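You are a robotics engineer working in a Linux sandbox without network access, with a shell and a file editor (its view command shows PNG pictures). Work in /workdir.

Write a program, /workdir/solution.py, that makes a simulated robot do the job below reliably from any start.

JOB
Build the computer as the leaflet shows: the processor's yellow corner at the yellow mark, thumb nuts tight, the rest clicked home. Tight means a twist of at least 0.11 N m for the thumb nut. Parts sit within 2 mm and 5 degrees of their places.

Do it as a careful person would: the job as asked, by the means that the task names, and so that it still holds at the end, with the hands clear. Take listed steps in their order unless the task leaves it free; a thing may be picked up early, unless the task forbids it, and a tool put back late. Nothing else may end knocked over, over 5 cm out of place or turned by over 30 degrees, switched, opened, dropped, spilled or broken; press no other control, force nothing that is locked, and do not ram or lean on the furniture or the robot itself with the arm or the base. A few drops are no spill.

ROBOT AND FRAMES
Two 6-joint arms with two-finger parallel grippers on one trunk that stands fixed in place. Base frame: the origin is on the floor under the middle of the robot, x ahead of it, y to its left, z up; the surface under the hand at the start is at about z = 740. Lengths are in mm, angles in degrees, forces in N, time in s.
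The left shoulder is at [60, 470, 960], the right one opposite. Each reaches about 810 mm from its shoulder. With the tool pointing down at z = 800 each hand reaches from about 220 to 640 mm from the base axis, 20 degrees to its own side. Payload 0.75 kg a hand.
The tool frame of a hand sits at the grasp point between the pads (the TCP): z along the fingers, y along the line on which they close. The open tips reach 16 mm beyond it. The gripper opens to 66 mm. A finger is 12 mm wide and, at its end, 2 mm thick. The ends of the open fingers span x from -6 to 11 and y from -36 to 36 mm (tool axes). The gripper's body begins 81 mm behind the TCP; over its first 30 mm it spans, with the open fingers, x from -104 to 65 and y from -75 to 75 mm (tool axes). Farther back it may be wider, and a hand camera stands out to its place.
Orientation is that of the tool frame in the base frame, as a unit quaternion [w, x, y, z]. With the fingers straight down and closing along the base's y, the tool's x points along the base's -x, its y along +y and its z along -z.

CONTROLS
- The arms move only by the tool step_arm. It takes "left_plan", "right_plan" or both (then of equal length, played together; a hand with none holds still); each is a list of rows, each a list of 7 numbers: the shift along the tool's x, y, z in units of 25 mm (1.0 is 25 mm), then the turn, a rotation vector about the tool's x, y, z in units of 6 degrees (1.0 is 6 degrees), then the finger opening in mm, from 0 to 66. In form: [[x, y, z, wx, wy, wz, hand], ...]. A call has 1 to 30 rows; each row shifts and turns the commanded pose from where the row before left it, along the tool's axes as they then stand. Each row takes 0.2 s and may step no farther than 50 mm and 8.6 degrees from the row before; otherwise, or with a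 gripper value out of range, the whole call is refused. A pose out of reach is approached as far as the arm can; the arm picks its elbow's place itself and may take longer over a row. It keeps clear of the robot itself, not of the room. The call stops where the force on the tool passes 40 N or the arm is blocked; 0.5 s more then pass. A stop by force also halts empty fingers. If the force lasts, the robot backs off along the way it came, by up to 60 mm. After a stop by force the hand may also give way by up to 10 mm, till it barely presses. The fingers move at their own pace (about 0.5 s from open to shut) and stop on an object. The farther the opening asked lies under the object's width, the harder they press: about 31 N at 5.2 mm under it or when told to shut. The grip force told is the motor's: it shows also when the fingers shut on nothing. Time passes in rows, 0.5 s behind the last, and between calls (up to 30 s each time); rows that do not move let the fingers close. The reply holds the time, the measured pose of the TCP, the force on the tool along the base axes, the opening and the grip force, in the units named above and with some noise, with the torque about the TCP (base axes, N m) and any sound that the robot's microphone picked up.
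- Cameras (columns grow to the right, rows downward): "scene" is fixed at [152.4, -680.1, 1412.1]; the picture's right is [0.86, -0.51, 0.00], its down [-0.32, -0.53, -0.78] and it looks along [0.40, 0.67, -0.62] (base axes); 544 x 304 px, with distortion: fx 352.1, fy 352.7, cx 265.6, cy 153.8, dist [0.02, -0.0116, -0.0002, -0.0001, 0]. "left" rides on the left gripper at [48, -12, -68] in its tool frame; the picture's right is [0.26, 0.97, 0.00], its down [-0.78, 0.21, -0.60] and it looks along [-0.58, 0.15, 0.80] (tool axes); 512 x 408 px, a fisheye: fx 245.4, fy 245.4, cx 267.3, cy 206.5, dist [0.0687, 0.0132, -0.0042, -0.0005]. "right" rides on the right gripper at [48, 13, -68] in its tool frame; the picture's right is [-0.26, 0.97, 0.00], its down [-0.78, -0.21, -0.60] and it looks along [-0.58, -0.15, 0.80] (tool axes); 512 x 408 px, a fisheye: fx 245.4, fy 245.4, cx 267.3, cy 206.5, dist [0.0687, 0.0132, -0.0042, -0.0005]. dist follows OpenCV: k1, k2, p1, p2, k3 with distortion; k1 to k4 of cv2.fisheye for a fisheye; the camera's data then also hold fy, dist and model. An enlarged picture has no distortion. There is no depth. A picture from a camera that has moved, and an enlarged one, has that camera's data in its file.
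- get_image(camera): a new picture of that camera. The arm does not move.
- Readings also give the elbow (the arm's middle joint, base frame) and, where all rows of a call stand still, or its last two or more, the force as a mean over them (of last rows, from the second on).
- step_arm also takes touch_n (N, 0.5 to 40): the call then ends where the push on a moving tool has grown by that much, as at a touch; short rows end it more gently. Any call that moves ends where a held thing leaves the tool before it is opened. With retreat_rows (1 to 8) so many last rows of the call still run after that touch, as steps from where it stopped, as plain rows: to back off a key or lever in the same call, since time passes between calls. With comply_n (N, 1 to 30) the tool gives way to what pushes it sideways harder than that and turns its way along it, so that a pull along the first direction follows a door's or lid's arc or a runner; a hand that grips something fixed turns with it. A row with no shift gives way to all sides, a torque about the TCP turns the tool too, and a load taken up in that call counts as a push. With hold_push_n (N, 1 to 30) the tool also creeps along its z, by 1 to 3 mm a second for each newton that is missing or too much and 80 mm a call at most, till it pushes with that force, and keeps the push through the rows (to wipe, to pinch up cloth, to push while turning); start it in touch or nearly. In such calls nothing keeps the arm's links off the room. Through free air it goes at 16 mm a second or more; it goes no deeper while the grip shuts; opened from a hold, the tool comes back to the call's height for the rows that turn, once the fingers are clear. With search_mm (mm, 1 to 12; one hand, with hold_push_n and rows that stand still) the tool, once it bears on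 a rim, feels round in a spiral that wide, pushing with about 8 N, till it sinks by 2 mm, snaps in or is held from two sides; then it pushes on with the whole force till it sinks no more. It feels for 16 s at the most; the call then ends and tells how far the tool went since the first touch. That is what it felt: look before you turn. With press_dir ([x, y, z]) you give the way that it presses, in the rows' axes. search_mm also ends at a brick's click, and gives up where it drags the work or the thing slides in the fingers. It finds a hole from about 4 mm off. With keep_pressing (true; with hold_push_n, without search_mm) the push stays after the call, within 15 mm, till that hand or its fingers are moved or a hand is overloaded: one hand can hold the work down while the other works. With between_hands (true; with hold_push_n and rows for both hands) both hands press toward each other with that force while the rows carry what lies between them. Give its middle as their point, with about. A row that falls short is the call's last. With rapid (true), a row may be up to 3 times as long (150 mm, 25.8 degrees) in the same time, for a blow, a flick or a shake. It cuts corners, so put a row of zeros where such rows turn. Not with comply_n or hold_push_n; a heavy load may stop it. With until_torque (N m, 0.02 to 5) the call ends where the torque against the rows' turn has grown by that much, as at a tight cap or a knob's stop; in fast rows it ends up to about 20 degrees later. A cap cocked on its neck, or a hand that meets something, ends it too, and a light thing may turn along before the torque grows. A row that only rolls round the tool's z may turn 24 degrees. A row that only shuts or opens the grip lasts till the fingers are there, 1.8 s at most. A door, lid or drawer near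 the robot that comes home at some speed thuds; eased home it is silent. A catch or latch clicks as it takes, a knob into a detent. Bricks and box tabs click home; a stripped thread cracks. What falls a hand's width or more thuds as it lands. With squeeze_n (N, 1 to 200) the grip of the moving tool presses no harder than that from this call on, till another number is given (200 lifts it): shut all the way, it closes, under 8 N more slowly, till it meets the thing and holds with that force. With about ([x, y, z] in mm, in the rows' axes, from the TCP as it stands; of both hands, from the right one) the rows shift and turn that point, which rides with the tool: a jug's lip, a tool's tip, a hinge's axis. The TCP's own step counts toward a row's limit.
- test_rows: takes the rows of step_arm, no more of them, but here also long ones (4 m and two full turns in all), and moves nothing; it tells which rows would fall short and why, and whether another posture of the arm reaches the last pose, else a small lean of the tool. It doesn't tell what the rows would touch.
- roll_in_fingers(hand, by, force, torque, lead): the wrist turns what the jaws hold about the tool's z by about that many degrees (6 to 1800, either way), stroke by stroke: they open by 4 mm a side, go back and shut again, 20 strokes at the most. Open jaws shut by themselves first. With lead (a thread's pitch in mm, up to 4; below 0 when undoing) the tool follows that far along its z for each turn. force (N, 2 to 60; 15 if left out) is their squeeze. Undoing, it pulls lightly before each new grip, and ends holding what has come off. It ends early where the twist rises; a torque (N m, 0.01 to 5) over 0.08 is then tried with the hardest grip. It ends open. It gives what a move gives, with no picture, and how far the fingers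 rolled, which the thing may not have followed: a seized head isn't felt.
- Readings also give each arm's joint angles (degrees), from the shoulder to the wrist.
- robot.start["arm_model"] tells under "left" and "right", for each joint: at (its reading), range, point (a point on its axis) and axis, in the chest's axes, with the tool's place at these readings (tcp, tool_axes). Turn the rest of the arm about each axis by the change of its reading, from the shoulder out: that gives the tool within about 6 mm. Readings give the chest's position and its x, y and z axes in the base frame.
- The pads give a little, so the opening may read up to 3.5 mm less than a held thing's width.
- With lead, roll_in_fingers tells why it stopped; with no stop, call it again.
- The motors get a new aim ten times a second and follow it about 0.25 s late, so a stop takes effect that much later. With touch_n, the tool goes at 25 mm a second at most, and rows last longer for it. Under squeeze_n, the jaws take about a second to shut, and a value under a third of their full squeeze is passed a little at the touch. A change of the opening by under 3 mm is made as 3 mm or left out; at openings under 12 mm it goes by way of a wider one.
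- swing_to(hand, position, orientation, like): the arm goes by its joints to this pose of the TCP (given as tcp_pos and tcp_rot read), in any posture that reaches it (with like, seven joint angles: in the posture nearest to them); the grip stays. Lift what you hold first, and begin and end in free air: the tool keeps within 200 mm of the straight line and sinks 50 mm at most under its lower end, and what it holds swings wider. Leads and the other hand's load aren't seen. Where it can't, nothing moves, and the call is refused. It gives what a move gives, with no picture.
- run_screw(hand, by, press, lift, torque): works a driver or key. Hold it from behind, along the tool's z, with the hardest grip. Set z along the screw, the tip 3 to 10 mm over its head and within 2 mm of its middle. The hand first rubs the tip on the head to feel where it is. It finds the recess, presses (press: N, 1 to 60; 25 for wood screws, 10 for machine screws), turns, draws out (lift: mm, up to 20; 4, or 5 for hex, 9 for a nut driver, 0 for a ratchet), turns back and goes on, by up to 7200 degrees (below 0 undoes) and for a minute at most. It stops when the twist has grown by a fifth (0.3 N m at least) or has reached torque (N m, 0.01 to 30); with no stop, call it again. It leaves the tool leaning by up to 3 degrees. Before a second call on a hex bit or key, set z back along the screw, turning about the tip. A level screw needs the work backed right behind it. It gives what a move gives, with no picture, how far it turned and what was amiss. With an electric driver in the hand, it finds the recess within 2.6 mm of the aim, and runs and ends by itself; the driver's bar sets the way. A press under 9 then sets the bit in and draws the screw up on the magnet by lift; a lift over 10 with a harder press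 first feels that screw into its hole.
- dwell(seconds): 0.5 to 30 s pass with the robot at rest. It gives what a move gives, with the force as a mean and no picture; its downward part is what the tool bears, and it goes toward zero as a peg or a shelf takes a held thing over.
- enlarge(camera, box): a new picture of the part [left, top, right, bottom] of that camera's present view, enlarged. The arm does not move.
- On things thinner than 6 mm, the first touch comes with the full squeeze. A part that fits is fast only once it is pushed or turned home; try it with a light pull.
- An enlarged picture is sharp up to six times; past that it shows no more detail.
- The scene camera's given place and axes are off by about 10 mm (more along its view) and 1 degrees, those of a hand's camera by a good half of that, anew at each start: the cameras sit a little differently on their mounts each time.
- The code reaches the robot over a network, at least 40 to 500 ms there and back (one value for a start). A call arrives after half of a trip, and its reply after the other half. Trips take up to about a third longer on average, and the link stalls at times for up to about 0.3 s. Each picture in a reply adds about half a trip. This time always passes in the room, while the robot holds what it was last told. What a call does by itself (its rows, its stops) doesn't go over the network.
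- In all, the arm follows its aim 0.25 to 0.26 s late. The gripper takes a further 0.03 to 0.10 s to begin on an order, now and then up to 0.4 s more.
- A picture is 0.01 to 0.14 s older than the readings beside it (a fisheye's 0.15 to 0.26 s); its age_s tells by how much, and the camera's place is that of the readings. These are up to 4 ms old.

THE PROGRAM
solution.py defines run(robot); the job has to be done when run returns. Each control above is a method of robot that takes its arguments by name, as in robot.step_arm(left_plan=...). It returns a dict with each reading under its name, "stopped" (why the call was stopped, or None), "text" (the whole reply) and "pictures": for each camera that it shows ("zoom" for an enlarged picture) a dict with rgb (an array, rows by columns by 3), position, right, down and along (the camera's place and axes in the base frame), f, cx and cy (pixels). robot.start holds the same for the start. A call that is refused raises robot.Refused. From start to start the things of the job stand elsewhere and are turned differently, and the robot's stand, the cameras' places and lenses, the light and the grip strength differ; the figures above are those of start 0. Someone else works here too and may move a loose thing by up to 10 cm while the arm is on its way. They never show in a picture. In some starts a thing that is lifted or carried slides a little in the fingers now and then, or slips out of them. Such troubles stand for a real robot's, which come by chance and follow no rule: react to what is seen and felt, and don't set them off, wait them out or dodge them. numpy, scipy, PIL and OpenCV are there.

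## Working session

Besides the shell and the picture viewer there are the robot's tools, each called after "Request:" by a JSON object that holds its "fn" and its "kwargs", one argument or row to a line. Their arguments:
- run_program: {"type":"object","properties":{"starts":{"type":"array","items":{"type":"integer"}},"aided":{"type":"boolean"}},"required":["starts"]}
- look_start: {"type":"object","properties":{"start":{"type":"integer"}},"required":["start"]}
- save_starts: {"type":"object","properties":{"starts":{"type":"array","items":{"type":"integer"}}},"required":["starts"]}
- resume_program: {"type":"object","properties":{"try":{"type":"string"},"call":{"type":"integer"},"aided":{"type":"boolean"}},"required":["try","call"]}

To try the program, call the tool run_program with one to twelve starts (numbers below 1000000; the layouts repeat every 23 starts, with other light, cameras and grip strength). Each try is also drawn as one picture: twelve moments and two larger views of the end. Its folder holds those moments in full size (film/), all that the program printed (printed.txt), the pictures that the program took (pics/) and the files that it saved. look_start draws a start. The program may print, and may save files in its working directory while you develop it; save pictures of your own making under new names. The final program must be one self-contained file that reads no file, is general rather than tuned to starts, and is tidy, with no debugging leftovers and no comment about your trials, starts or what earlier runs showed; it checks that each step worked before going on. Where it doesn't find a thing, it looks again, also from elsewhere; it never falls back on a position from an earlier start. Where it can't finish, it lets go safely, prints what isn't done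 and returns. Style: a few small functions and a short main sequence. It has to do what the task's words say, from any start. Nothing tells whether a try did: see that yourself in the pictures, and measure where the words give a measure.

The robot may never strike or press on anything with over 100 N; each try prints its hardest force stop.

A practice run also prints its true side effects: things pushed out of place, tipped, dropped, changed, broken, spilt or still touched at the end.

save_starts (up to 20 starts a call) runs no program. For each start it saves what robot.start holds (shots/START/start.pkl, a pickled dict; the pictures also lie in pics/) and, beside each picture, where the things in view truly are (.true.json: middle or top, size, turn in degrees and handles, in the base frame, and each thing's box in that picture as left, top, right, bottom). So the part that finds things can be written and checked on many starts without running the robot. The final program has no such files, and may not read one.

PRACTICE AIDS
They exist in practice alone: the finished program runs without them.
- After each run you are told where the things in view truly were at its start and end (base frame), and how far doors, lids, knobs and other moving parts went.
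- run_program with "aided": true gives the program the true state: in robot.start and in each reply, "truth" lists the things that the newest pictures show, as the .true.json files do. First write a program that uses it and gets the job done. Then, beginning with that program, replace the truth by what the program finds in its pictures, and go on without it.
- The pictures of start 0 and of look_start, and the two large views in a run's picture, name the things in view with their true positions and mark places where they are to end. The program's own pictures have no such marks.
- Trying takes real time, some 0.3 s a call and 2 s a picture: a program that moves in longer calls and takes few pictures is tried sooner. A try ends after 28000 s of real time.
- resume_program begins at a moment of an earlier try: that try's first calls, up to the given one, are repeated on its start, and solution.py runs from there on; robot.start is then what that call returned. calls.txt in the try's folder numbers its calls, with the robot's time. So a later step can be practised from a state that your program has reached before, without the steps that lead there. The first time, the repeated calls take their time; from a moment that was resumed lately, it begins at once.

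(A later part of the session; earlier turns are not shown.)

```bash
cd /workdir/dev; cat src/e_arm.py; cat x8.py; cat t72.py
```

```text
# ---------------------------------------------------------------- arm control

KIT_AT = np.array([500.0, -20, 748])
STIFFNESS = np.array([1050, 3800, 4500, 700, 1200, 400])
EYES = {'left': twist([47.7, -12.2, -68.2, -31.1, -24.05, 72.35]), 'right': twist([47.7, 12.7, -68.3, -25.72, -33.42, 100.78])}
OPEN = 66
# The errors of an arm's readings: joint offsets, flex of shoulder and elbow, place of the base, play in the joints.
OFFSET, FLEX, BASE, PLAY = slice(0, 6), slice(6, 8), slice(8, 11), slice(11, 17)
PLAY_SIZE = np.array([0.08, 0.08, 0.08, 0.15, 0.15, 0.15])
HAND_BALLS = np.array([(0, 0, -196, 38), (0, 0, -150, 49), (-85, 0, -114, 38), (54, 0, -86, 22),
                       *[(0, s * y, z, r) for s in (1, -1) for y, z, r in ((46, -88, 44), (31, -47, 42), (30, 0, 27))]])
PLATFORM, PEDESTAL = np.array([162, 823]), np.array([90, 903])
CLOUD = np.vstack([np.zeros(3), np.random.default_rng(0).normal(size=(2000, 3))])
RADII, LINKS_ONLY = np.r_[np.full(7, 50), np.full(7, 42), HAND_BALLS[:, 3]], slice(16)


class Trouble(Exception):
    """A step did not go as it should."""


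class Refusal(Trouble):
    """The robot would not make a move."""


class Slip(Trouble):
    """What the fingers grip has slid in them."""


class Arm:
    """One arm: its readings, the joint angles it is told, and what pictures have taught about its errors."""

    def __init__(self, robot, side):
        self.robot, self.side, self.eye = robot, side, EYES[side]
        self.errors = np.r_[np.zeros(8), -KIT_AT, np.zeros(6)]
        self.doubt = np.diag(np.r_[1.5, 1.2, 1.5, 2.5, 2.5, 2.5, 1, 1, 15, 15, 1, PLAY_SIZE] ** 2)
        self.edges = np.zeros((2, 6))
        self.opening, self.held, self.grasp, self.clicked, self.located = OPEN, None, None, False, False
        self.meeting, self.mishaps = False, []
        self.q = None
        self.read(robot.start)
        self.aim = self.q + self.slack(self.q).mean(0)
        self.sample = robot.start['pictures'][side]

    def read(self, reply):
        side = self.side
        w, *v = reply[side + '_tcp_rot']
        q = np.delete(reply[side + '_joint angles'], 2) * SIGNS[side]
        self.refine(q, frame(reply[side + '_tcp_pos'], Rotation.from_quat([*v, w]).as_matrix()))
        self.force, self.moment = np.array(reply[side + '_force']), np.array(reply[side + '_moment'])
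        self.width = reply[side + '_grip_width']

    def refine(self, q, tool):
        """Take in joint readings, sharpened by the finer reading of the tool's pose."""
        J = jacobian(self.side, q)
        q = q + np.linalg.solve(J.T @ J + 2 * np.eye(6), J.T @ gap(tool, forward(self.side, q)))
        if self.q is not None:
            keep = np.ones(17)
            keep[PLAY] = np.exp(-np.abs(q - self.q) / 6 - 0.05)
            self.errors, self.doubt = self.errors * keep, self.doubt * np.outer(keep, keep)
            self.doubt[PLAY, PLAY] += np.diag((1 - keep[PLAY] ** 2) * PLAY_SIZE ** 2)
        self.q = q

    def levers(self, q):
        """The lever (m) that a weight at the tool has on each joint."""
        return -np.degrees(jacobian(self.side, q)[2]) / 1000

    def joint_errors(self, q):
        """The matrix that turns the errors into angles at the joints."""
        M = np.zeros((6, 17))
        M[:, OFFSET] = M[:, PLAY] = np.eye(6)
        M[1:3, FLEX] = np.diag(self.levers(q)[1:3] - [0.5, 0.3])
        return M

    def true(self, q):
        return shifted(forward(self.side, q + self.joint_errors(q) @ self.errors), self.errors[BASE])

    @property
    def tool(self):
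        return self.true(self.q)

    @property
    def shoulder(self):
        return SHOULDER[self.side] + self.errors[BASE]

    @property
    def berth(self):
        """The pose at which the hand is out of the way."""
        side = np.sign(SHOULDER[self.side][1])
        return frame(self.shoulder + [230, -60 * side, 20], aimed(-15 * side, 0))

    def solve(self, T, near=None):
        """The joint readings at which the tool truly stands at T."""
        q = inverse(self.side, shifted(T, -self.errors[BASE]), near)
        return q - self.joint_errors(q) @ self.errors

    def margin(self, T):
        """How many degrees the tightest joint has to spare at one or many poses; nearness to the robot counts too."""
        T = shifted(T, -self.errors[BASE])
        q = bent_down(self.side, T)
        stretched, q = q[..., 2] < LOWEST[2], q - self.errors[OFFSET]
        spare = np.minimum(np.minimum(q - LOWEST, HIGHEST - q).min(-1), q[..., 4] - 8)
        return np.where(stretched, -99.0, np.minimum(spare, self.clearance(T) / 2.5 - 5))

    def clearance(self, T):
        """The room between the hand, at poses in the base frame, and the robot's platform or the arm's pedestal."""
        balls = HAND_BALLS[:, :3] @ T[..., :3, :3].swapaxes(-1, -2) + T[..., None, :3, 3]
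        out = np.linalg.norm(balls[..., :2] - SHOULDER[self.side][:2], axis=-1)
        beyond = np.array([balls[..., ::2] - PLATFORM, np.stack([out, balls[..., 2]], -1) - PEDESTAL])
        return (np.linalg.norm(np.maximum(beyond, 0), axis=-1) - HAND_BALLS[:, 3]).min((0, -1))

    def dread(self, T):
        """A price on one or many poses that are like those at which this hand has met with trouble."""
        return sum(1.2 * np.exp(-((T[..., :3, 3] - at[:3, 3]) ** 2).sum(-1) / 60 ** 2
                                - (3 - (T[..., :3, :3] * at[:3, :3]).sum((-1, -2))) / 0.12) for at in self.mishaps)

    def sensitivity(self, lever=(0, 0, 0)):
        """How the errors shift and turn the tool, or a point that lies so far from it."""
        H = jacobian(self.side, self.q) @ self.joint_errors(self.q)
        H[:3] += np.cross(np.radians(H[3:].T), lever).T
        H[:3, BASE] = np.eye(3)
        return H

    def learn(self, tool, doubt):
        """Kalman update from a sighting of the tool's true pose."""
        H = self.sensitivity()
        gain = self.doubt @ H.T @ np.linalg.inv(H @ self.doubt @ H.T + doubt)
        self.errors = self.errors + gain @ gap(tool, self.tool)
        self.doubt = self.doubt - gain @ H @ self.doubt

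    def bodies(self, q=None):
        tool = self.tool if q is None else self.true(q)
        return [Body(shape, tool @ frame(Y * s * self.width / 2)) for shape, s in zip(FINGERS, (1, -1))] + [Body(PALM, tool)]

    def balls(self, q):
        """The middles of the balls that cover the arm."""
        frames = chain(self.side, q + self.joint_errors(q) @ self.errors)
        shoulder, elbow, wrist = (frames[k][:3, 3] for k in (0, 2, 3))
        return np.vstack([np.linspace(shoulder, elbow, 7), np.linspace(elbow, wrist, 7),
                          apply(frames[-1], HAND_BALLS[:, :3])]) + self.errors[BASE]

    def slack(self, q):
        """How far the command must lead each joint to move it down and up its scale, against weight and friction."""
        lever = self.levers(q)
        sag = -lever * [0, 2.35, 1.4, 3.5, 3, 0]
        if self.held:
            sag = sag + self.bear(apply(inv(self.grasp.pose), self.held.shape.middle), self.held.kind.weight * Z, q)
        friction = np.array([0.25, 0.21 + abs(lever[1]), 0.35, 0.15, 0.17, 0.3])
        return np.array([sag - friction, sag + friction]) + self.edges

    def call(self, control, **arguments):
        """Work a control, and take in the readings, the sound of a catch, and the loss of a held part."""
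        try:
            reply = getattr(self.robot, control)(**arguments)
        except self.robot.Refused as refusal:
            raise Refusal('the %s arm refused: %s' % (self.side, refusal))
        self.read(reply)
        for line in reply['text'].splitlines():
            if line.startswith('heard') and ('snap' in line or 'pop' in line):
                self.clicked = line.rfind('snap') > line.rfind('pop')
        if reply['stopped'] or 'out of reach' in reply['text']:
            self.aim = self.q + self.slack(self.q).mean(0)
        if self.held and self.width < 0.6 * self.grasp.width - 2:
            part, self.held = self.held, None
            part.pose = part.rested if np.hypot(*gap(part.pose, part.rested)[:2]) < 50 else part.pose
            raise Trouble('the %s slipped out of the fingers' % part.kind.name)
        if self.held:
            self.held.pose = self.tool @ inv(self.grasp.pose)
        if reply['stopped']:
            raise (Slip if 'left the tool' in reply['stopped'] else Trouble)('the %s arm %s' % (self.side, reply['stopped']))

    def swing(self, aim):
        T = forward(self.side, aim)
        *v, w = Rotation.from_matrix(T[:3, :3]).as_quat()
        self.call('swing_to', hand=self.side, position=T[:3, 3].tolist(), orientation=[w, *v],
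                  like=np.insert(aim * SIGNS[self.side], 2, 0).tolist())
        self.aim, self.edges = aim, 0.6 * self.edges

    def regain(self):
        """Make the command what it is thought to be, where the arm stands; close to the robot that may be refused."""
        with suppress(Refusal):
            self.swing(self.q + self.slack(self.q).mean(0))

    def send(self, aims, **options):
        """Play commanded joint angles as rows."""
        rows, last = [], self.aim
        for aim in aims:
            aim = np.clip(aim, LOWEST - [4, 3, 8, 9, 4, 4], HIGHEST + [4, 0.9, 6, 9, 5, 4])
            d = gap(forward(self.side, aim), forward(self.side, last))
            count = int(max(np.linalg.norm(d[:3]) / 42, np.linalg.norm(d[3:]) / 7.5, np.abs(aim - last).max() / 12)) + 1
            steps = np.linspace(last, aim, count + 1)
            for a, b in zip(steps, steps[1:]):
                d = untwist(inv(forward(self.side, a)) @ forward(self.side, b))
                rows.append((b, [*(d / [25, 25, 25, 6, 6, 6]).round(6).tolist(), float(self.opening)]))
            last = aim
        for start in range(0, len(rows), 30):
            some = rows[start:start + 30]
            self.aim = some[-1][0]
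            self.call('step_arm', **{self.side + '_plan': [row for _, row in some]}, **options)

    def follow(self, path, free=True, opening=None, **options):
        """Move through joint readings, leading each joint by its slack; in free air, learn that slack."""
        lead, last, aims, heading_ = self.aim - self.q, self.q, [], np.zeros(6)
        if opening is not None:
            self.opening, aims = opening, [self.aim]
        for q in path:
            lead = np.clip(lead + 10 * (q - last), *self.slack(q))
            heading_ = np.clip(heading_ + q - last, -0.3, 0.3)
            aims.append(q + lead)
            last = q
        before = self.q
        self.send(aims, **options)
        if free:
            self.learn_slack(heading_ * (np.abs(self.q - before) > 0.15))

    def learn_slack(self, moved):
        beyond = self.aim - self.q - self.slack(self.q)
        at_edge = [(moved < -0.1) | (beyond[0] < 0), (moved > 0.1) | (beyond[1] > 0)]
        self.edges = np.clip(self.edges + 0.35 * beyond * at_edge, -0.8, 0.8)
        self.edges[:, 3:] = self.edges[:, 3:].mean(0)

    def line(self, start, goal, pace):
        """Joint readings along a straight line, `pace` mm apart and closer toward the end."""
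        d = gap(goal, start)
        count = int(max(np.linalg.norm(d[:3]), 4 * np.linalg.norm(d[3:])) / pace) + 1
        shares = np.r_[np.arange(1, count) / count, 1 - 0.4 / count, 1 - 0.12 / count, 1]
        path = [self.q]
        for share in shares:
            path.append(self.solve(between(start, goal, share), path[-1]))
        return path[1:]

    def move(self, goal, pace=10, free=True):
        self.follow(self.line(self.tool, goal, pace), free)

    def nudge(self, goal, point, free=True):
        """Bring a point of the tool to its goal by a pure shift of the command, which leaves the wrist calm."""
        tool, J = self.tool, jacobian(self.side, self.q)
        J[:3] += np.cross(np.radians(J[3:].T), tool[:3, :3] @ point).T
        miss = np.r_[apply(goal, point) - apply(tool, point), gap(goal, tool)[3:]]
        band, per_mm = self.slack(self.q), np.linalg.inv(jacobian(self.side, self.aim))[:, :3]
        shift, before = np.zeros(3), self.q
        for size in (5, 2, 0.7, 0.25):
            shifts = shift + size * CLOUD
            lead = np.clip(self.aim - self.q, *band) + shifts @ per_mm.T
            left = miss - (lead - np.clip(lead, *band)) @ J.T
            shift = shifts[(((left / [0.3, 0.3, 1, 1, 1, 1]) ** 2).sum(1) + (shifts ** 2).sum(1) / 150).argmin()]
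        self.send([inverse(self.side, shifted(forward(self.side, self.aim), shift), self.aim)])
        if free:
            self.learn_slack(self.q - before)

    def miss(self, goal, point):
        return apply(goal, point) - apply(self.tool, point)

    def settle(self, goal, point=PINCH, within=(0.6, 1.5, 0.9), tries=6):
        """Correct the tool until a point of it is close enough to its goal: sideways, in height and in angle."""
        for _ in range(tries):
            miss, askew = self.miss(goal, point), np.abs(gap(goal, self.tool)[3:]).max()
            if askew > within[2] or miss[2] > within[1] or np.linalg.norm(miss) > 5:
                self.follow([self.solve(goal, self.q)] * 2)
            elif np.hypot(*miss[:2]) > within[0] or miss[2] < -within[1]:
                self.nudge(goal, point)
            else:
                return True
        return False

    def lower(self, goal, point, entry):
        """Creep straight down to a pose, or until something bears the tool; tells the height that is left.

        The last of the way before the height `entry` is only taken when the point is well in line.
        """
        stuck = waited = 0
        while stuck < 3 and self.miss(goal, point)[2] < -0.4:
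            *aside, height = -self.miss(goal, point)
            wait = entry + 0.5 < height < entry + 3 and np.hypot(*aside) > 0.7 and waited < 3
            step = 0.2 if wait else min(2.5, max(1.6, height - entry - 2.2)) if height > entry else 2.5
            self.nudge(shifted(goal, max(height - step, -0.8) * Z), point, free=height - step > entry + 0.5)
            waited += wait
            stuck = stuck + 1 if not wait and height + self.miss(goal, point)[2] < 0.4 else 0
        return -self.miss(goal, point)[2]

    def grip(self, opening):
        self.opening = float(np.clip(opening, 0, OPEN))
        self.send([self.aim], squeeze_n=200)

    def hold(self, part, grasp):
        self.held, self.grasp, self.clicked = part, Grasp(grasp.pose, grasp.width), False
        self.grasp.pose = inv(part.pose) @ self.tool

    def bear(self, point, force, q):
        """The lead of each joint that makes a point of the tool push with a force."""
        lever = self.true(q)[:3, :3] @ point
        J = jacobian(self.side, q)
        return (np.degrees(J[:3]).T @ force + J[3:].T @ np.cross(lever, force)) / STIFFNESS

    def press(self, point, force, rows=4):
        """Push a point of the tool with a force from where it stands, and wait for it to give."""
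        sag = self.slack(self.q)
        lead = self.bear(point, force, self.q)
        lead = lead + sag.mean(0) + np.clip(lead, *(sag - sag.mean(0)))
        self.send(list(np.linspace(self.aim, self.q + lead, rows + 1)[1:]) + [self.q + lead])

    def relax(self, point):
        """Ease a push off without pulling."""
        self.press(point, -2.5 * Z, 3)
def experiment(scene):
    if not RESUME: begin(scene); attempt(scene,look_round); scene.k=0; scene.bad=[]
    for k,seat in list(enumerate(STEPS[:LAST]))[scene.k:]:
        if k in (5,6,8) and 4 in scene.bad or k==4 and 3 in scene.bad: scene.bad.append(k); continue
        ok=do_step(scene,k); say('STEP',k,ok,'wall %.0f cpu %.0f'%(time.time()-T0,time.process_time()))
        scene.k=k+1
        if not ok: scene.bad.append(k)
        if not ok: let_go(scene)
        checkpoint('s%d'%k)
        if not ok and k==0: break
    let_go(scene)
    builtins.print('failed steps',scene.bad)
T0=time.time()
LAST=16; WALL=6000
import sys
ARG=sys.argv[:]; __name__='x'
exec(open('/workdir/dev/vl.py').read())
for d in sorted(glob.glob('/workdir/runs/%s*'%ARG[1])):
    L=load(d.split('/')[-1]); 
    es=[e for e in L if e[1] in('begin','survey')][:10]
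    for a in (0,1):
        mine=[es[a]]+es[2+4*a:6+4*a]; out=[]; allshots=[]
        for e in mine:
            sc,shots=unpack(e); arm=sc.arms[a]; used=arm.eye; arm.eye=EYES[arm.side]
            sc.calibrate_eye(arm,shots); allshots+=shots
            shots[0].pose=arm.tool@arm.eye
            f=Fit(shots,arm.bodies()[:2],[],shots[0].pose,[.3,.3,.3,.03,.03,.03])
            # where the pinch point is thought to be, seen from the camera, in tool axes
            out.append('%s %.2f'%(np.round(apply(used@inv(arm.eye),PINCH)-PINCH,1),f.score))
        arm.eye=EYES[arm.side]; sc.calibrate_eye(arm,allshots)
        print(d[-3:],arm.side[0],np.round(used[:3,3]-EYES[arm.side][:3,3],1),'|',' '.join(out[1:]).replace('  ',' '),'| all',np.round(apply(used@inv(arm.eye),PINCH)-PINCH,1),out[0][-4:])
```

```bash
cd /workdir/dev; cat src/b_vision.py src/f_search.py
```

```text
# ---------------------------------------------------------------- pictures and model fitting

def tone(rgb):
    """Colours on a scale on which shade and colour cast are mere offsets."""
    return np.log(np.asarray(rgb, np.float32) + 18)


class Shot:
    """A picture and the pose of the camera that took it."""

    def __init__(self, picture, pose, hands=()):
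        self.rgb, self.pose, self.hands = picture['rgb'], pose, list(hands)
        self.size = np.array(self.rgb.shape[1::-1])
        self.f = np.array([picture['f'], picture.get('fy', picture['f'])])
        self.c = np.array([picture['cx'], picture['cy']]) - 0.5
        self.model = picture.get('model')
        self.k = picture.get('dist')
        self.slopes = {}

    def bend(self, a):
        """Distorted radius in focal lengths at an angle from the axis."""
        if self.model == 'fisheye':
            return a * (1 + sum(k * a ** (2 * i + 2) for i, k in enumerate(self.k)))
        r = np.tan(np.minimum(a, 1.4))
        return r * (1 + self.k[0] * r ** 2 + self.k[1] * np.minimum(r, 1.2) ** 4) if self.model else r

    def project(self, points):
        q = apply(inv(self.pose), points)
        r = np.maximum(np.hypot(q[..., 0], q[..., 1]), 1e-9)
        a = np.minimum(np.arctan2(r, q[..., 2]), 1.6)
        return q[..., :2] * (self.bend(a) / r)[..., None] * self.f + self.c

    def rays(self, pixels):
        q = (pixels - self.c) / self.f
        r = np.maximum(np.linalg.norm(q, axis=-1), 1e-9)
        table = np.linspace(0, 1.4, 1500)
        a = np.interp(r, self.bend(table), table)
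        return np.concatenate([q * (np.sin(a) / r)[..., None], np.cos(a)[..., None]], -1) @ self.pose[:3, :3].T

    def inside(self, pixels, margin=4):
        ok = ((pixels > margin) & (pixels < self.size - 1 - margin)).all(-1)
        if self.model == 'fisheye':
            ok &= np.linalg.norm(pixels - self.c, axis=-1) < 1.1 * self.f[0] - margin
        return ok

    def slope(self, blur):
        """Colour gradients along x and y, scaled to the height of a step."""
        if blur not in self.slopes:
            smooth = cv2.GaussianBlur(tone(self.rgb), (0, 0), blur)
            gain = 2.5 * np.hypot(blur, 1) / 8
            self.slopes[blur] = np.dstack([cv2.Sobel(smooth, -1, 1, 0, scale=gain),
                                           cv2.Sobel(smooth, -1, 0, 1, scale=gain)])
        return self.slopes[blur]


def lookup(image, pixels):
    flat = pixels.reshape(len(pixels), -1, 2).astype(np.float32)
    parts = [cv2.remap(image[..., i:i + 3], flat, None, cv2.INTER_LINEAR) for i in range(0, image.shape[2], 3)]
    return np.concatenate(parts, -1).reshape(*pixels.shape[:-1], -1)


class Edges:
    """The edges of some bodies that a shot should show, with the colour step across each."""

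    def __init__(self, shot, bodies, others, gap=5.0):
        self.shot = shot
        eye = shot.pose[:3, 3]
        found = [self.facing(body, gap) for body in bodies]
        points, tangents, weight = (np.concatenate(part) for part in zip(*found))
        pixels = shot.project(points)
        along = unit(shot.project(points + 0.1 * tangents) - pixels)
        across = along[:, ::-1] * [-1, 1]
        n, distance = len(points), np.linalg.norm(points - eye, axis=1)
        sides = [shot.rays(pixels + side * across) for side in (1.2, -1.2)]
        depth, index, normal, colour = cast(bodies + others, eye, np.vstack([unit(points - eye), *sides]))
        ok = (depth[:n] > distance - 0.4) & (np.minimum(depth[n:2 * n], depth[2 * n:]) > distance * 0.96 - 2)
        tones = tone(np.nan_to_num(colour[n:], nan=120))
        step = tones[:n] - tones[n:]
        size = np.linalg.norm(step, axis=1)
        known = (index[n:2 * n] >= 0) & (index[2 * n:] >= 0)
        crease = (normal[n:2 * n] * normal[2 * n:]).sum(1) < 0.8
        signed = size > np.where(known, 0.4, 1.2)
        ok &= signed | ((crease | (size > 0.15)) & (np.maximum(tones[:n], tones[n:]).max(1) > 4.0))
        self.points, self.pixels, self.across = points[ok], pixels[ok], across[ok]
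        self.step, self.signed = unit(step)[ok].astype(np.float32), signed[ok]
        self.weight = (weight * np.where(signed, np.minimum(size, 1), 0.3))[ok]

    def facing(self, body, gap):
        """Samples of one body that face the camera, thinned to a gap in pixels."""
        shot, rows = self.shot, body.shape.samples
        view = apply(inv(body.pose), shot.pose[:3, 3]) - rows[:, :3]
        front = [(view * rows[:, k:k + 3]).sum(1) > 0 for k in (6, 9)]
        sharp = (rows[:, 6:9] * rows[:, 9:12]).sum(1) < 0.8
        rows = rows[(front[0] != front[1]) | (front[0] & sharp)]
        points, tangents = apply(body.pose, rows[:, :3]), rows[:, 3:6] @ body.pose[:3, :3].T
        pixels = shot.project(points)
        length = np.linalg.norm(shot.project(points + tangents * rows[:, 12:13]) - pixels, axis=1)
        total = np.cumsum(np.minimum(length, gap) * shot.inside(pixels)) // gap
        keep = np.diff(total, prepend=0) > 0
        return points[keep], tangents[keep], rows[keep, 13]

    def motion(self, base):
        """Pixel motion of the samples per unit of each of the six pose changes in the base frame."""
        local = apply(inv(base), self.points)
        moves = [self.shot.project(apply(base @ twist(0.05 * d), local)) for d in np.eye(6)]
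        return (np.stack(moves, -1) - self.pixels[..., None]) / 0.05

    def response(self, pixels, blur, some=slice(None)):
        """How well the picture at these pixels (samples by trials) looks like each edge, from 0 to 1."""
        g = lookup(self.shot.slope(blur), pixels)
        across, step = self.across[some, None].astype(np.float32), self.step[some, None]
        normal = g[..., :3] * across[..., :1] + g[..., 3:] * across[..., 1:]
        skew = np.linalg.norm(g[..., :3] * across[..., 1:] - g[..., 3:] * across[..., :1], axis=-1)
        size = np.linalg.norm(normal, axis=-1)
        match = (normal * step).sum(-1)
        match = np.where(self.signed[some, None], match - 0.4 * np.sqrt(np.maximum(size ** 2 - match ** 2, 0)), size)
        match = np.maximum(match - 0.7 * skew, 0)
        return match / (match + 0.25)

    def measure(self, reach, blur):
        """Offset to the best edge nearby along each sample's normal, and its strength."""
        offsets = np.arange(-reach, reach + 0.1, 0.5)
        score = self.response(self.pixels[:, None] + offsets[:, None] * self.across[:, None], blur)
        peak = (score[:, 1:-1] >= score[:, :-2]) & (score[:, 1:-1] > score[:, 2:])
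        best = (score[:, 1:-1] * peak * np.exp(-0.7 * (offsets[1:-1] / reach) ** 2)).argmax(1)
        rows = np.arange(len(best))
        a, b, c = (score[rows, best + k] for k in range(3))
        exact = offsets[best + 1] + 0.25 * np.clip((c - a) / np.maximum(2 * b - a - c, 1e-6), -1, 1)
        return exact, b * peak[rows, best] * (b > 0.15)


class Fit:
    """The rigid move that lays some bodies onto their edges in the shots.

    `spread` gives the expected error (mm and degrees) along and about the axes of `base`:
    six numbers, or the square root of a covariance matrix. A move that large costs `price` in score.
    """

    def __init__(self, shots, bodies, others, base, spread, search=True, price=0.002):
        self.shots, self.bodies, self.others = shots, bodies, others
        self.base, self.spread = base, np.diag(spread) if np.ndim(spread) == 1 else spread
        self.change, self.score, self.count = np.zeros(6), 0.0, 0
        self.doubt = self.spread @ self.spread.T
        if search:
            self.search(price)
        for reach, blur in ((5, 1.3), (3, 0.9)):
            self.refine(reach, blur)

    @property
    def move(self):
        return self.base @ twist(self.change) @ inv(self.base)

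    @property
    def good(self):
        return self.score > 0.4 and self.count > 12

    def edges(self, gap):
        bodies = [Body(b.shape, self.move @ b.pose) for b in self.bodies]
        found = [Edges(shot, bodies, self.others, gap) for shot in self.shots]
        return [e for e in found if len(e.points) > 3]

    def search(self, price, trials=500):
        """Annealed random search through the expected error, from blurred to sharp."""
        rng = np.random.default_rng(0)
        sets = []
        for e in self.edges(5):
            some = rng.permutation(len(e.points))[:400 // len(self.shots)]
            sets.append((e, some, e.motion(self.base)[some] @ self.spread))
        if not sets:
            return
        motion = np.concatenate([m for _, _, m in sets])
        metric = np.einsum('nij,nik->jk', motion, motion) / len(motion)
        wide = np.sqrt(np.trace(metric))
        pool, blurs = np.zeros((1, 6)), [b for b in (9, 6, 6, 4, 4, 2.5, 2.5, 1.3) if b < max(0.5 * wide, 3)]
        for k, blur in enumerate(blurs):
            scatter = np.linalg.cholesky(np.linalg.inv(np.eye(6) + (k > 0) * metric / blur ** 2))
            count = trials * (1 if k else 4)
            pool = np.vstack([pool, pool[rng.integers(len(pool), size=count)] + rng.normal(size=(count, 6)) @ scatter.T])
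            score = sum(e.weight[some] @ e.response(e.pixels[some, None] + np.einsum('nij,tj->nti', m, pool), blur, some)
                        for e, some, m in sets) / sum(e.weight[some].sum() for e, some, _ in sets)
            pool = pool[np.argsort(price * (pool ** 2).sum(1) - score)[:24 if k < 3 else 8]]
        self.change = self.spread @ pool[0]

    def refine(self, reach, blur):
        """Robust least squares on the distances to the nearest matching edges."""
        found = self.edges(4)
        if not found:
            self.score, self.count = 0.0, 0
            return
        base = self.base @ twist(self.change)
        J = np.vstack([np.einsum('ni,nij->nj', e.across, e.motion(base)) for e in found])
        offset, strength = (np.concatenate(part) for part in zip(*(e.measure(reach, blur) for e in found)))
        weight = np.concatenate([e.weight for e in found])
        prior, d = np.linalg.inv(self.spread @ self.spread.T), np.zeros(6)
        for scale in np.geomspace(0.6 * reach, 0.25 * reach, 6):
            w = weight * strength / (1 + ((offset - J @ d) / scale) ** 2) ** 2
            information = J.T @ (J * w[:, None]) + prior
            d = np.linalg.solve(information, J.T @ (w * offset) - prior @ self.change)
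        self.change = untwist(twist(self.change) @ twist(d))
        good = (np.abs(offset - J @ d) < 1.3) & (strength > 0)
        self.score, self.count = (weight * good).sum() / weight.sum(), int(good.sum())
        self.doubt = np.linalg.inv(information)


def hue(rgb):
    """Colour without its brightness."""
    t = tone(rgb)
    return t - t.mean(-1, keepdims=True)


# ---------------------------------------------------------------- finding loose parts by their colours

RESTS = rot(np.array([0 * X, 0 * X, 90 * X, -90 * X, 90 * Y, -90 * Y, 180 * X]))
TUMBLES, GROUND = Rotation.create_group('O').as_matrix(), Shape(BENCH.solids[:2])
CELL, CORNER, TABLE = 3, np.array([-222, -450]), np.array([(-214, -414), (176, 414)])
ABSENT = -0.15


def likeness(seen, meant):
    """How much tones look like those that are meant, from 0 to 1; hue matters most, then its depth, least the shade."""
    shade = (seen - meant).mean(-1, keepdims=True)
    off, tint = seen - meant - shade, meant - meant.mean(-1, keepdims=True)
    depth, along = np.linalg.norm(tint, axis=-1), (off * unit(tint)).sum(-1)
    across = (off ** 2).sum(-1) - along ** 2
    return np.nan_to_num(np.exp(-(along / (0.16 + 0.4 * depth)) ** 2 - across / (0.16 + 0.2 * depth) ** 2 - shade[..., 0] ** 2))


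class Evidence:
    """How much more each spot of a shot looks like each colour of a kind of part than like the known things."""

    def __init__(self, shot, kind, things):
        self.shot, self.kind, self.step = shot, kind, 3
        rgb = cv2.blur(shot.rgb, (3, 3))[1::3, 1::3].astype(np.float32)
        pixels = np.dstack(np.indices(rgb.shape[:2])[::-1]) * 3.0 + 1
        depth, index, _, colour = cast(things + shot.hands, shot.pose[:3, 3], shot.rays(pixels.reshape(-1, 2)))
        self.depth, colour = np.where(shot.inside(pixels), depth.reshape(rgb.shape[:2]), 0), colour.reshape(rgb.shape)
        plain = (index.reshape(rgb.shape[:2]) < len(things)) & (colour.max(-1) > 60) & (self.depth > 0)
        tones = tone(rgb * (np.median(colour[plain] / (rgb[plain] + 1), axis=0) if plain.sum() > 300 else 1))
        colour[np.isnan(colour[..., 0])] = WOOD
        usual = np.max([likeness(tones, np.roll(tone(colour), d, (0, 1))) for d in ((0, 0), (0, 1), (1, 0), (0, -1), (-1, 0))], 0)
        like = np.array([likeness(tones, tone(c)) for c in kind.palette])
        self.maps = 0.7 * like + 0.3 * like.max(0) - np.maximum(usual, 0.3)

    def spots(self, points):
        """Row and column of some points, and whether they are in plain view."""
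        pixels = self.shot.project(points)
        column, row = np.moveaxis(np.clip(pixels // 3, 0, np.array(self.depth.shape[::-1]) - 1).astype(int), -1, 0)
        far = np.linalg.norm(points - self.shot.pose[:3, 3], axis=-1)
        return row, column, self.shot.inside(pixels) & (far < self.depth[row, column] + 8)

    def weigh(self, poses, detail=0):
        """For each pose: the evidence under the part's outline, and that outline's area, as shares of its surface.

        With more `detail`, up to 1, its small patches of colour count as much as the large ones.
        """
        points, normals, colours = self.kind.dots
        shares = np.bincount(colours)[colours] ** -float(detail)
        eyes = np.einsum('nji,nj->ni', poses[:, :3, :3], self.shot.pose[:3, 3] - poses[:, :3, 3])
        facing = np.maximum((unit(eyes[:, None] - points) * normals).sum(-1), 0) * shares / shares.sum()
        row, column, seen = self.spots(points @ poses[:, :3, :3].swapaxes(1, 2) + poses[:, None, :3, 3])
        return np.array([(facing * seen * self.maps[colours, row, column]).sum(1), (facing * seen).sum(1)])


def presence(views, pose, detail=0):
    """The mean evidence for a part at a pose: clearly above zero if it is there."""
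    evidence, area = sum((view.weigh(pose[None], detail)[:, 0] for view in views), np.zeros(2))
    return evidence / (area + 0.03)


def relief(things):
    """The height of the known things over a grid."""
    grid = np.moveaxis(np.indices((140, 301)), 0, -1) * CELL + CORNER
    eye = np.array([0, 0, 9000.0])
    rays = unit(np.c_[grid.reshape(-1, 2), np.zeros(grid.size // 2)] - eye)
    height = np.nan_to_num(eye[2] + rays[:, 2] * cast(things, eye, rays)[0], neginf=-8)
    return np.dstack([grid, height.reshape(grid.shape[:2])])


def rested(kind, ground, places, turns):
    """Poses with the part's middle over some places, let down till they touch; and how far each stands off the ground."""
    points = (kind.hull - kind.shape.middle) @ turns.swapaxes(1, 2)
    cells = np.clip(((points[..., :2] + places[:, None] - CORNER) / CELL).round(), 0, np.array(ground.shape[:2]) - 1).astype(int)
    above = points[..., 2] - ground[cells[..., 0], cells[..., 1], 2]
    poses = np.tile(np.eye(4), (len(turns), 1, 1))
    poses[:, :3, :3], poses[:, :3, 3] = turns, np.c_[places, -above.min(1)] - turns @ kind.shape.middle
    return poses, above.mean(1) - above.min(1)


def blobs(views, kind, ground):
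    """The places where the shots agree best that there is something of a part's colours."""
    total = np.zeros(ground.shape[:2], np.float32)
    for view, height in product(views, (0.5, 1)):
        row, column, seen = view.spots(ground + height * min(kind.shape.middle * 2 - 2 * kind.shape.low.min(0)) * Z)
        total += seen * np.maximum(view.maps.max(0)[row, column], -0.15)
    total = cv2.GaussianBlur(total, (0, 0), kind.shape.radius / 4 / CELL)
    total *= ((ground[..., :2] > TABLE[0]) & (ground[..., :2] < TABLE[1])).all(-1)
    peaks = (total == cv2.dilate(total, np.ones((9, 9)))) & (total > max(0.03, 0.3 * total.max()))
    return ground[peaks][np.argsort(-total[peaks])[:4], :2]


def search(views, kind, ground, place):
    """The resting pose near a place that explains the shots best."""
    rng, count = np.random.default_rng(0), 1500
    places = place + rng.normal(size=(count, 2)) * kind.shape.radius / 4
    turns = rot(rng.uniform(-1, 1, (count, 3)) ** [3, 3, 1] * [35, 35, 180]) @ RESTS[rng.integers(len(RESTS), size=count)]
    for size in (1, 1, 1, 0.6, 0.6, 0.4, 0.25, 0.15, 0):
        places = np.clip(places, *TABLE)
        poses, height = rested(kind, ground, places, turns)
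        evidence, area = sum(view.weigh(poses) for view in views)
        score = evidence - area.mean() * (0.012 * height - 0.01 * turns[:, 2, 2])
        best = np.argsort(-score)[:30 if size > 0.5 else 8]
        parents = np.r_[best, rng.choice(best, 300)]
        scatter = size * rng.normal(size=(len(parents), 5)) * (np.arange(len(parents)) >= len(best))[:, None]
        places, turns = places[parents] + 3 * scatter[:, :2], rot(scatter[:, 2:] * [7, 7, 10]) @ turns[parents]
    return score[best[0]], poses[best[0]]


def spot(scene, part, shots, anywhere=True):
    """Look for a part in some shots, first where it is thought to be; tells whether it shows."""
    things = [thing for thing in scene.things() if thing is not part]
    views = [Evidence(shot, part.kind, things) for shot in shots]
    say('spot', part.kind.name, part.seen and presence(views, part.pose))
    if part.seen and presence(views, part.pose) > ABSENT:
        return True
    part.sure = False
    if anywhere:
        ground = relief(things)
        found = [search(views, part.kind, ground, place) for place in blobs(views, part.kind, ground)]
        pose = max(found, key=lambda option: option[0])[1] if found else part.pose
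        if found and presence(views, pose) > 0.02:
            part.pose, part.seen = pose, True
            part.level()
            say('found', presence(views, pose), part.middle, part.pose[:3, 2])
            return True
    return False


def trace(scene, part, shots):
    """Lay a roughly placed part's edges onto the shots, and keep it above the ground."""
    for part.shape, spread in ((part.kind.outline, (4, 8)), (part.kind.shape, (1.2, 2.5))):
        fit = scene.fit(part, shots, np.repeat(np.multiply(spread, [1, min(1, 45 / part.shape.radius)]), 3), price=0.004)
        part.pose = fit.move @ part.pose if fit.good else part.pose
        part.pose = shifted(part.pose, max(0, -GROUND.distance(apply(part.pose, part.kind.hull)).min()) * Z)
    part.level()
    return fit


def try_poses(scene, part, shots, views, poses):
    """Trace a part in its present pose and in the likeliest of some others, and keep the one that fits best."""
    kind, options, scores = part.kind, [part.pose], []
    for pose in poses[np.argsort(-sum(view.weigh(poses) for view in views)[0])]:
        if len(options) < 6 and all(np.abs(kind.alike(pose) - known)[:, :3, :3].max((1, 2)).min() > 0.5 for known in options[1:]):
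            options.append(pose)
    for k, part.pose in enumerate(options):
        score = trace(scene, part, shots).score + presence(views, part.pose, 0.7)
        scores.append(score + 0.02 * (k == 0) + 0.15 * (kind.rest is UPRIGHT and part.pose[2, 2] > 0.7))
        options[k] = part.pose
    say('reconsider', np.array(scores), np.array([pose[2, 2] for pose in options]))
    part.pose = options[np.argmax(scores)]


def reconsider(scene, part, shots):
    """Search close shots for how a part lies: on each of its sides, and then turned over in its place."""
    kind, things = part.kind, [thing for thing in scene.things() if thing is not part]
    views, ground, middle = [Evidence(shot, kind, things) for shot in shots], relief(things), kind.shape.middle
    _, found = search(views, kind, ground, part.middle[:2])
    places = np.tile(apply(found, middle)[:2], (len(TUMBLES), 1))
    try_poses(scene, part, shots, views, rested(kind, ground, places, found[:3, :3] @ TUMBLES)[0])
    size = np.ptp(kind.hull, axis=0)
    flips = [frame(middle - R @ middle, R) for R in TUMBLES if np.allclose(np.abs(R) @ size, size, atol=1)]
    try_poses(scene, part, shots, views, part.pose @ flips)
```

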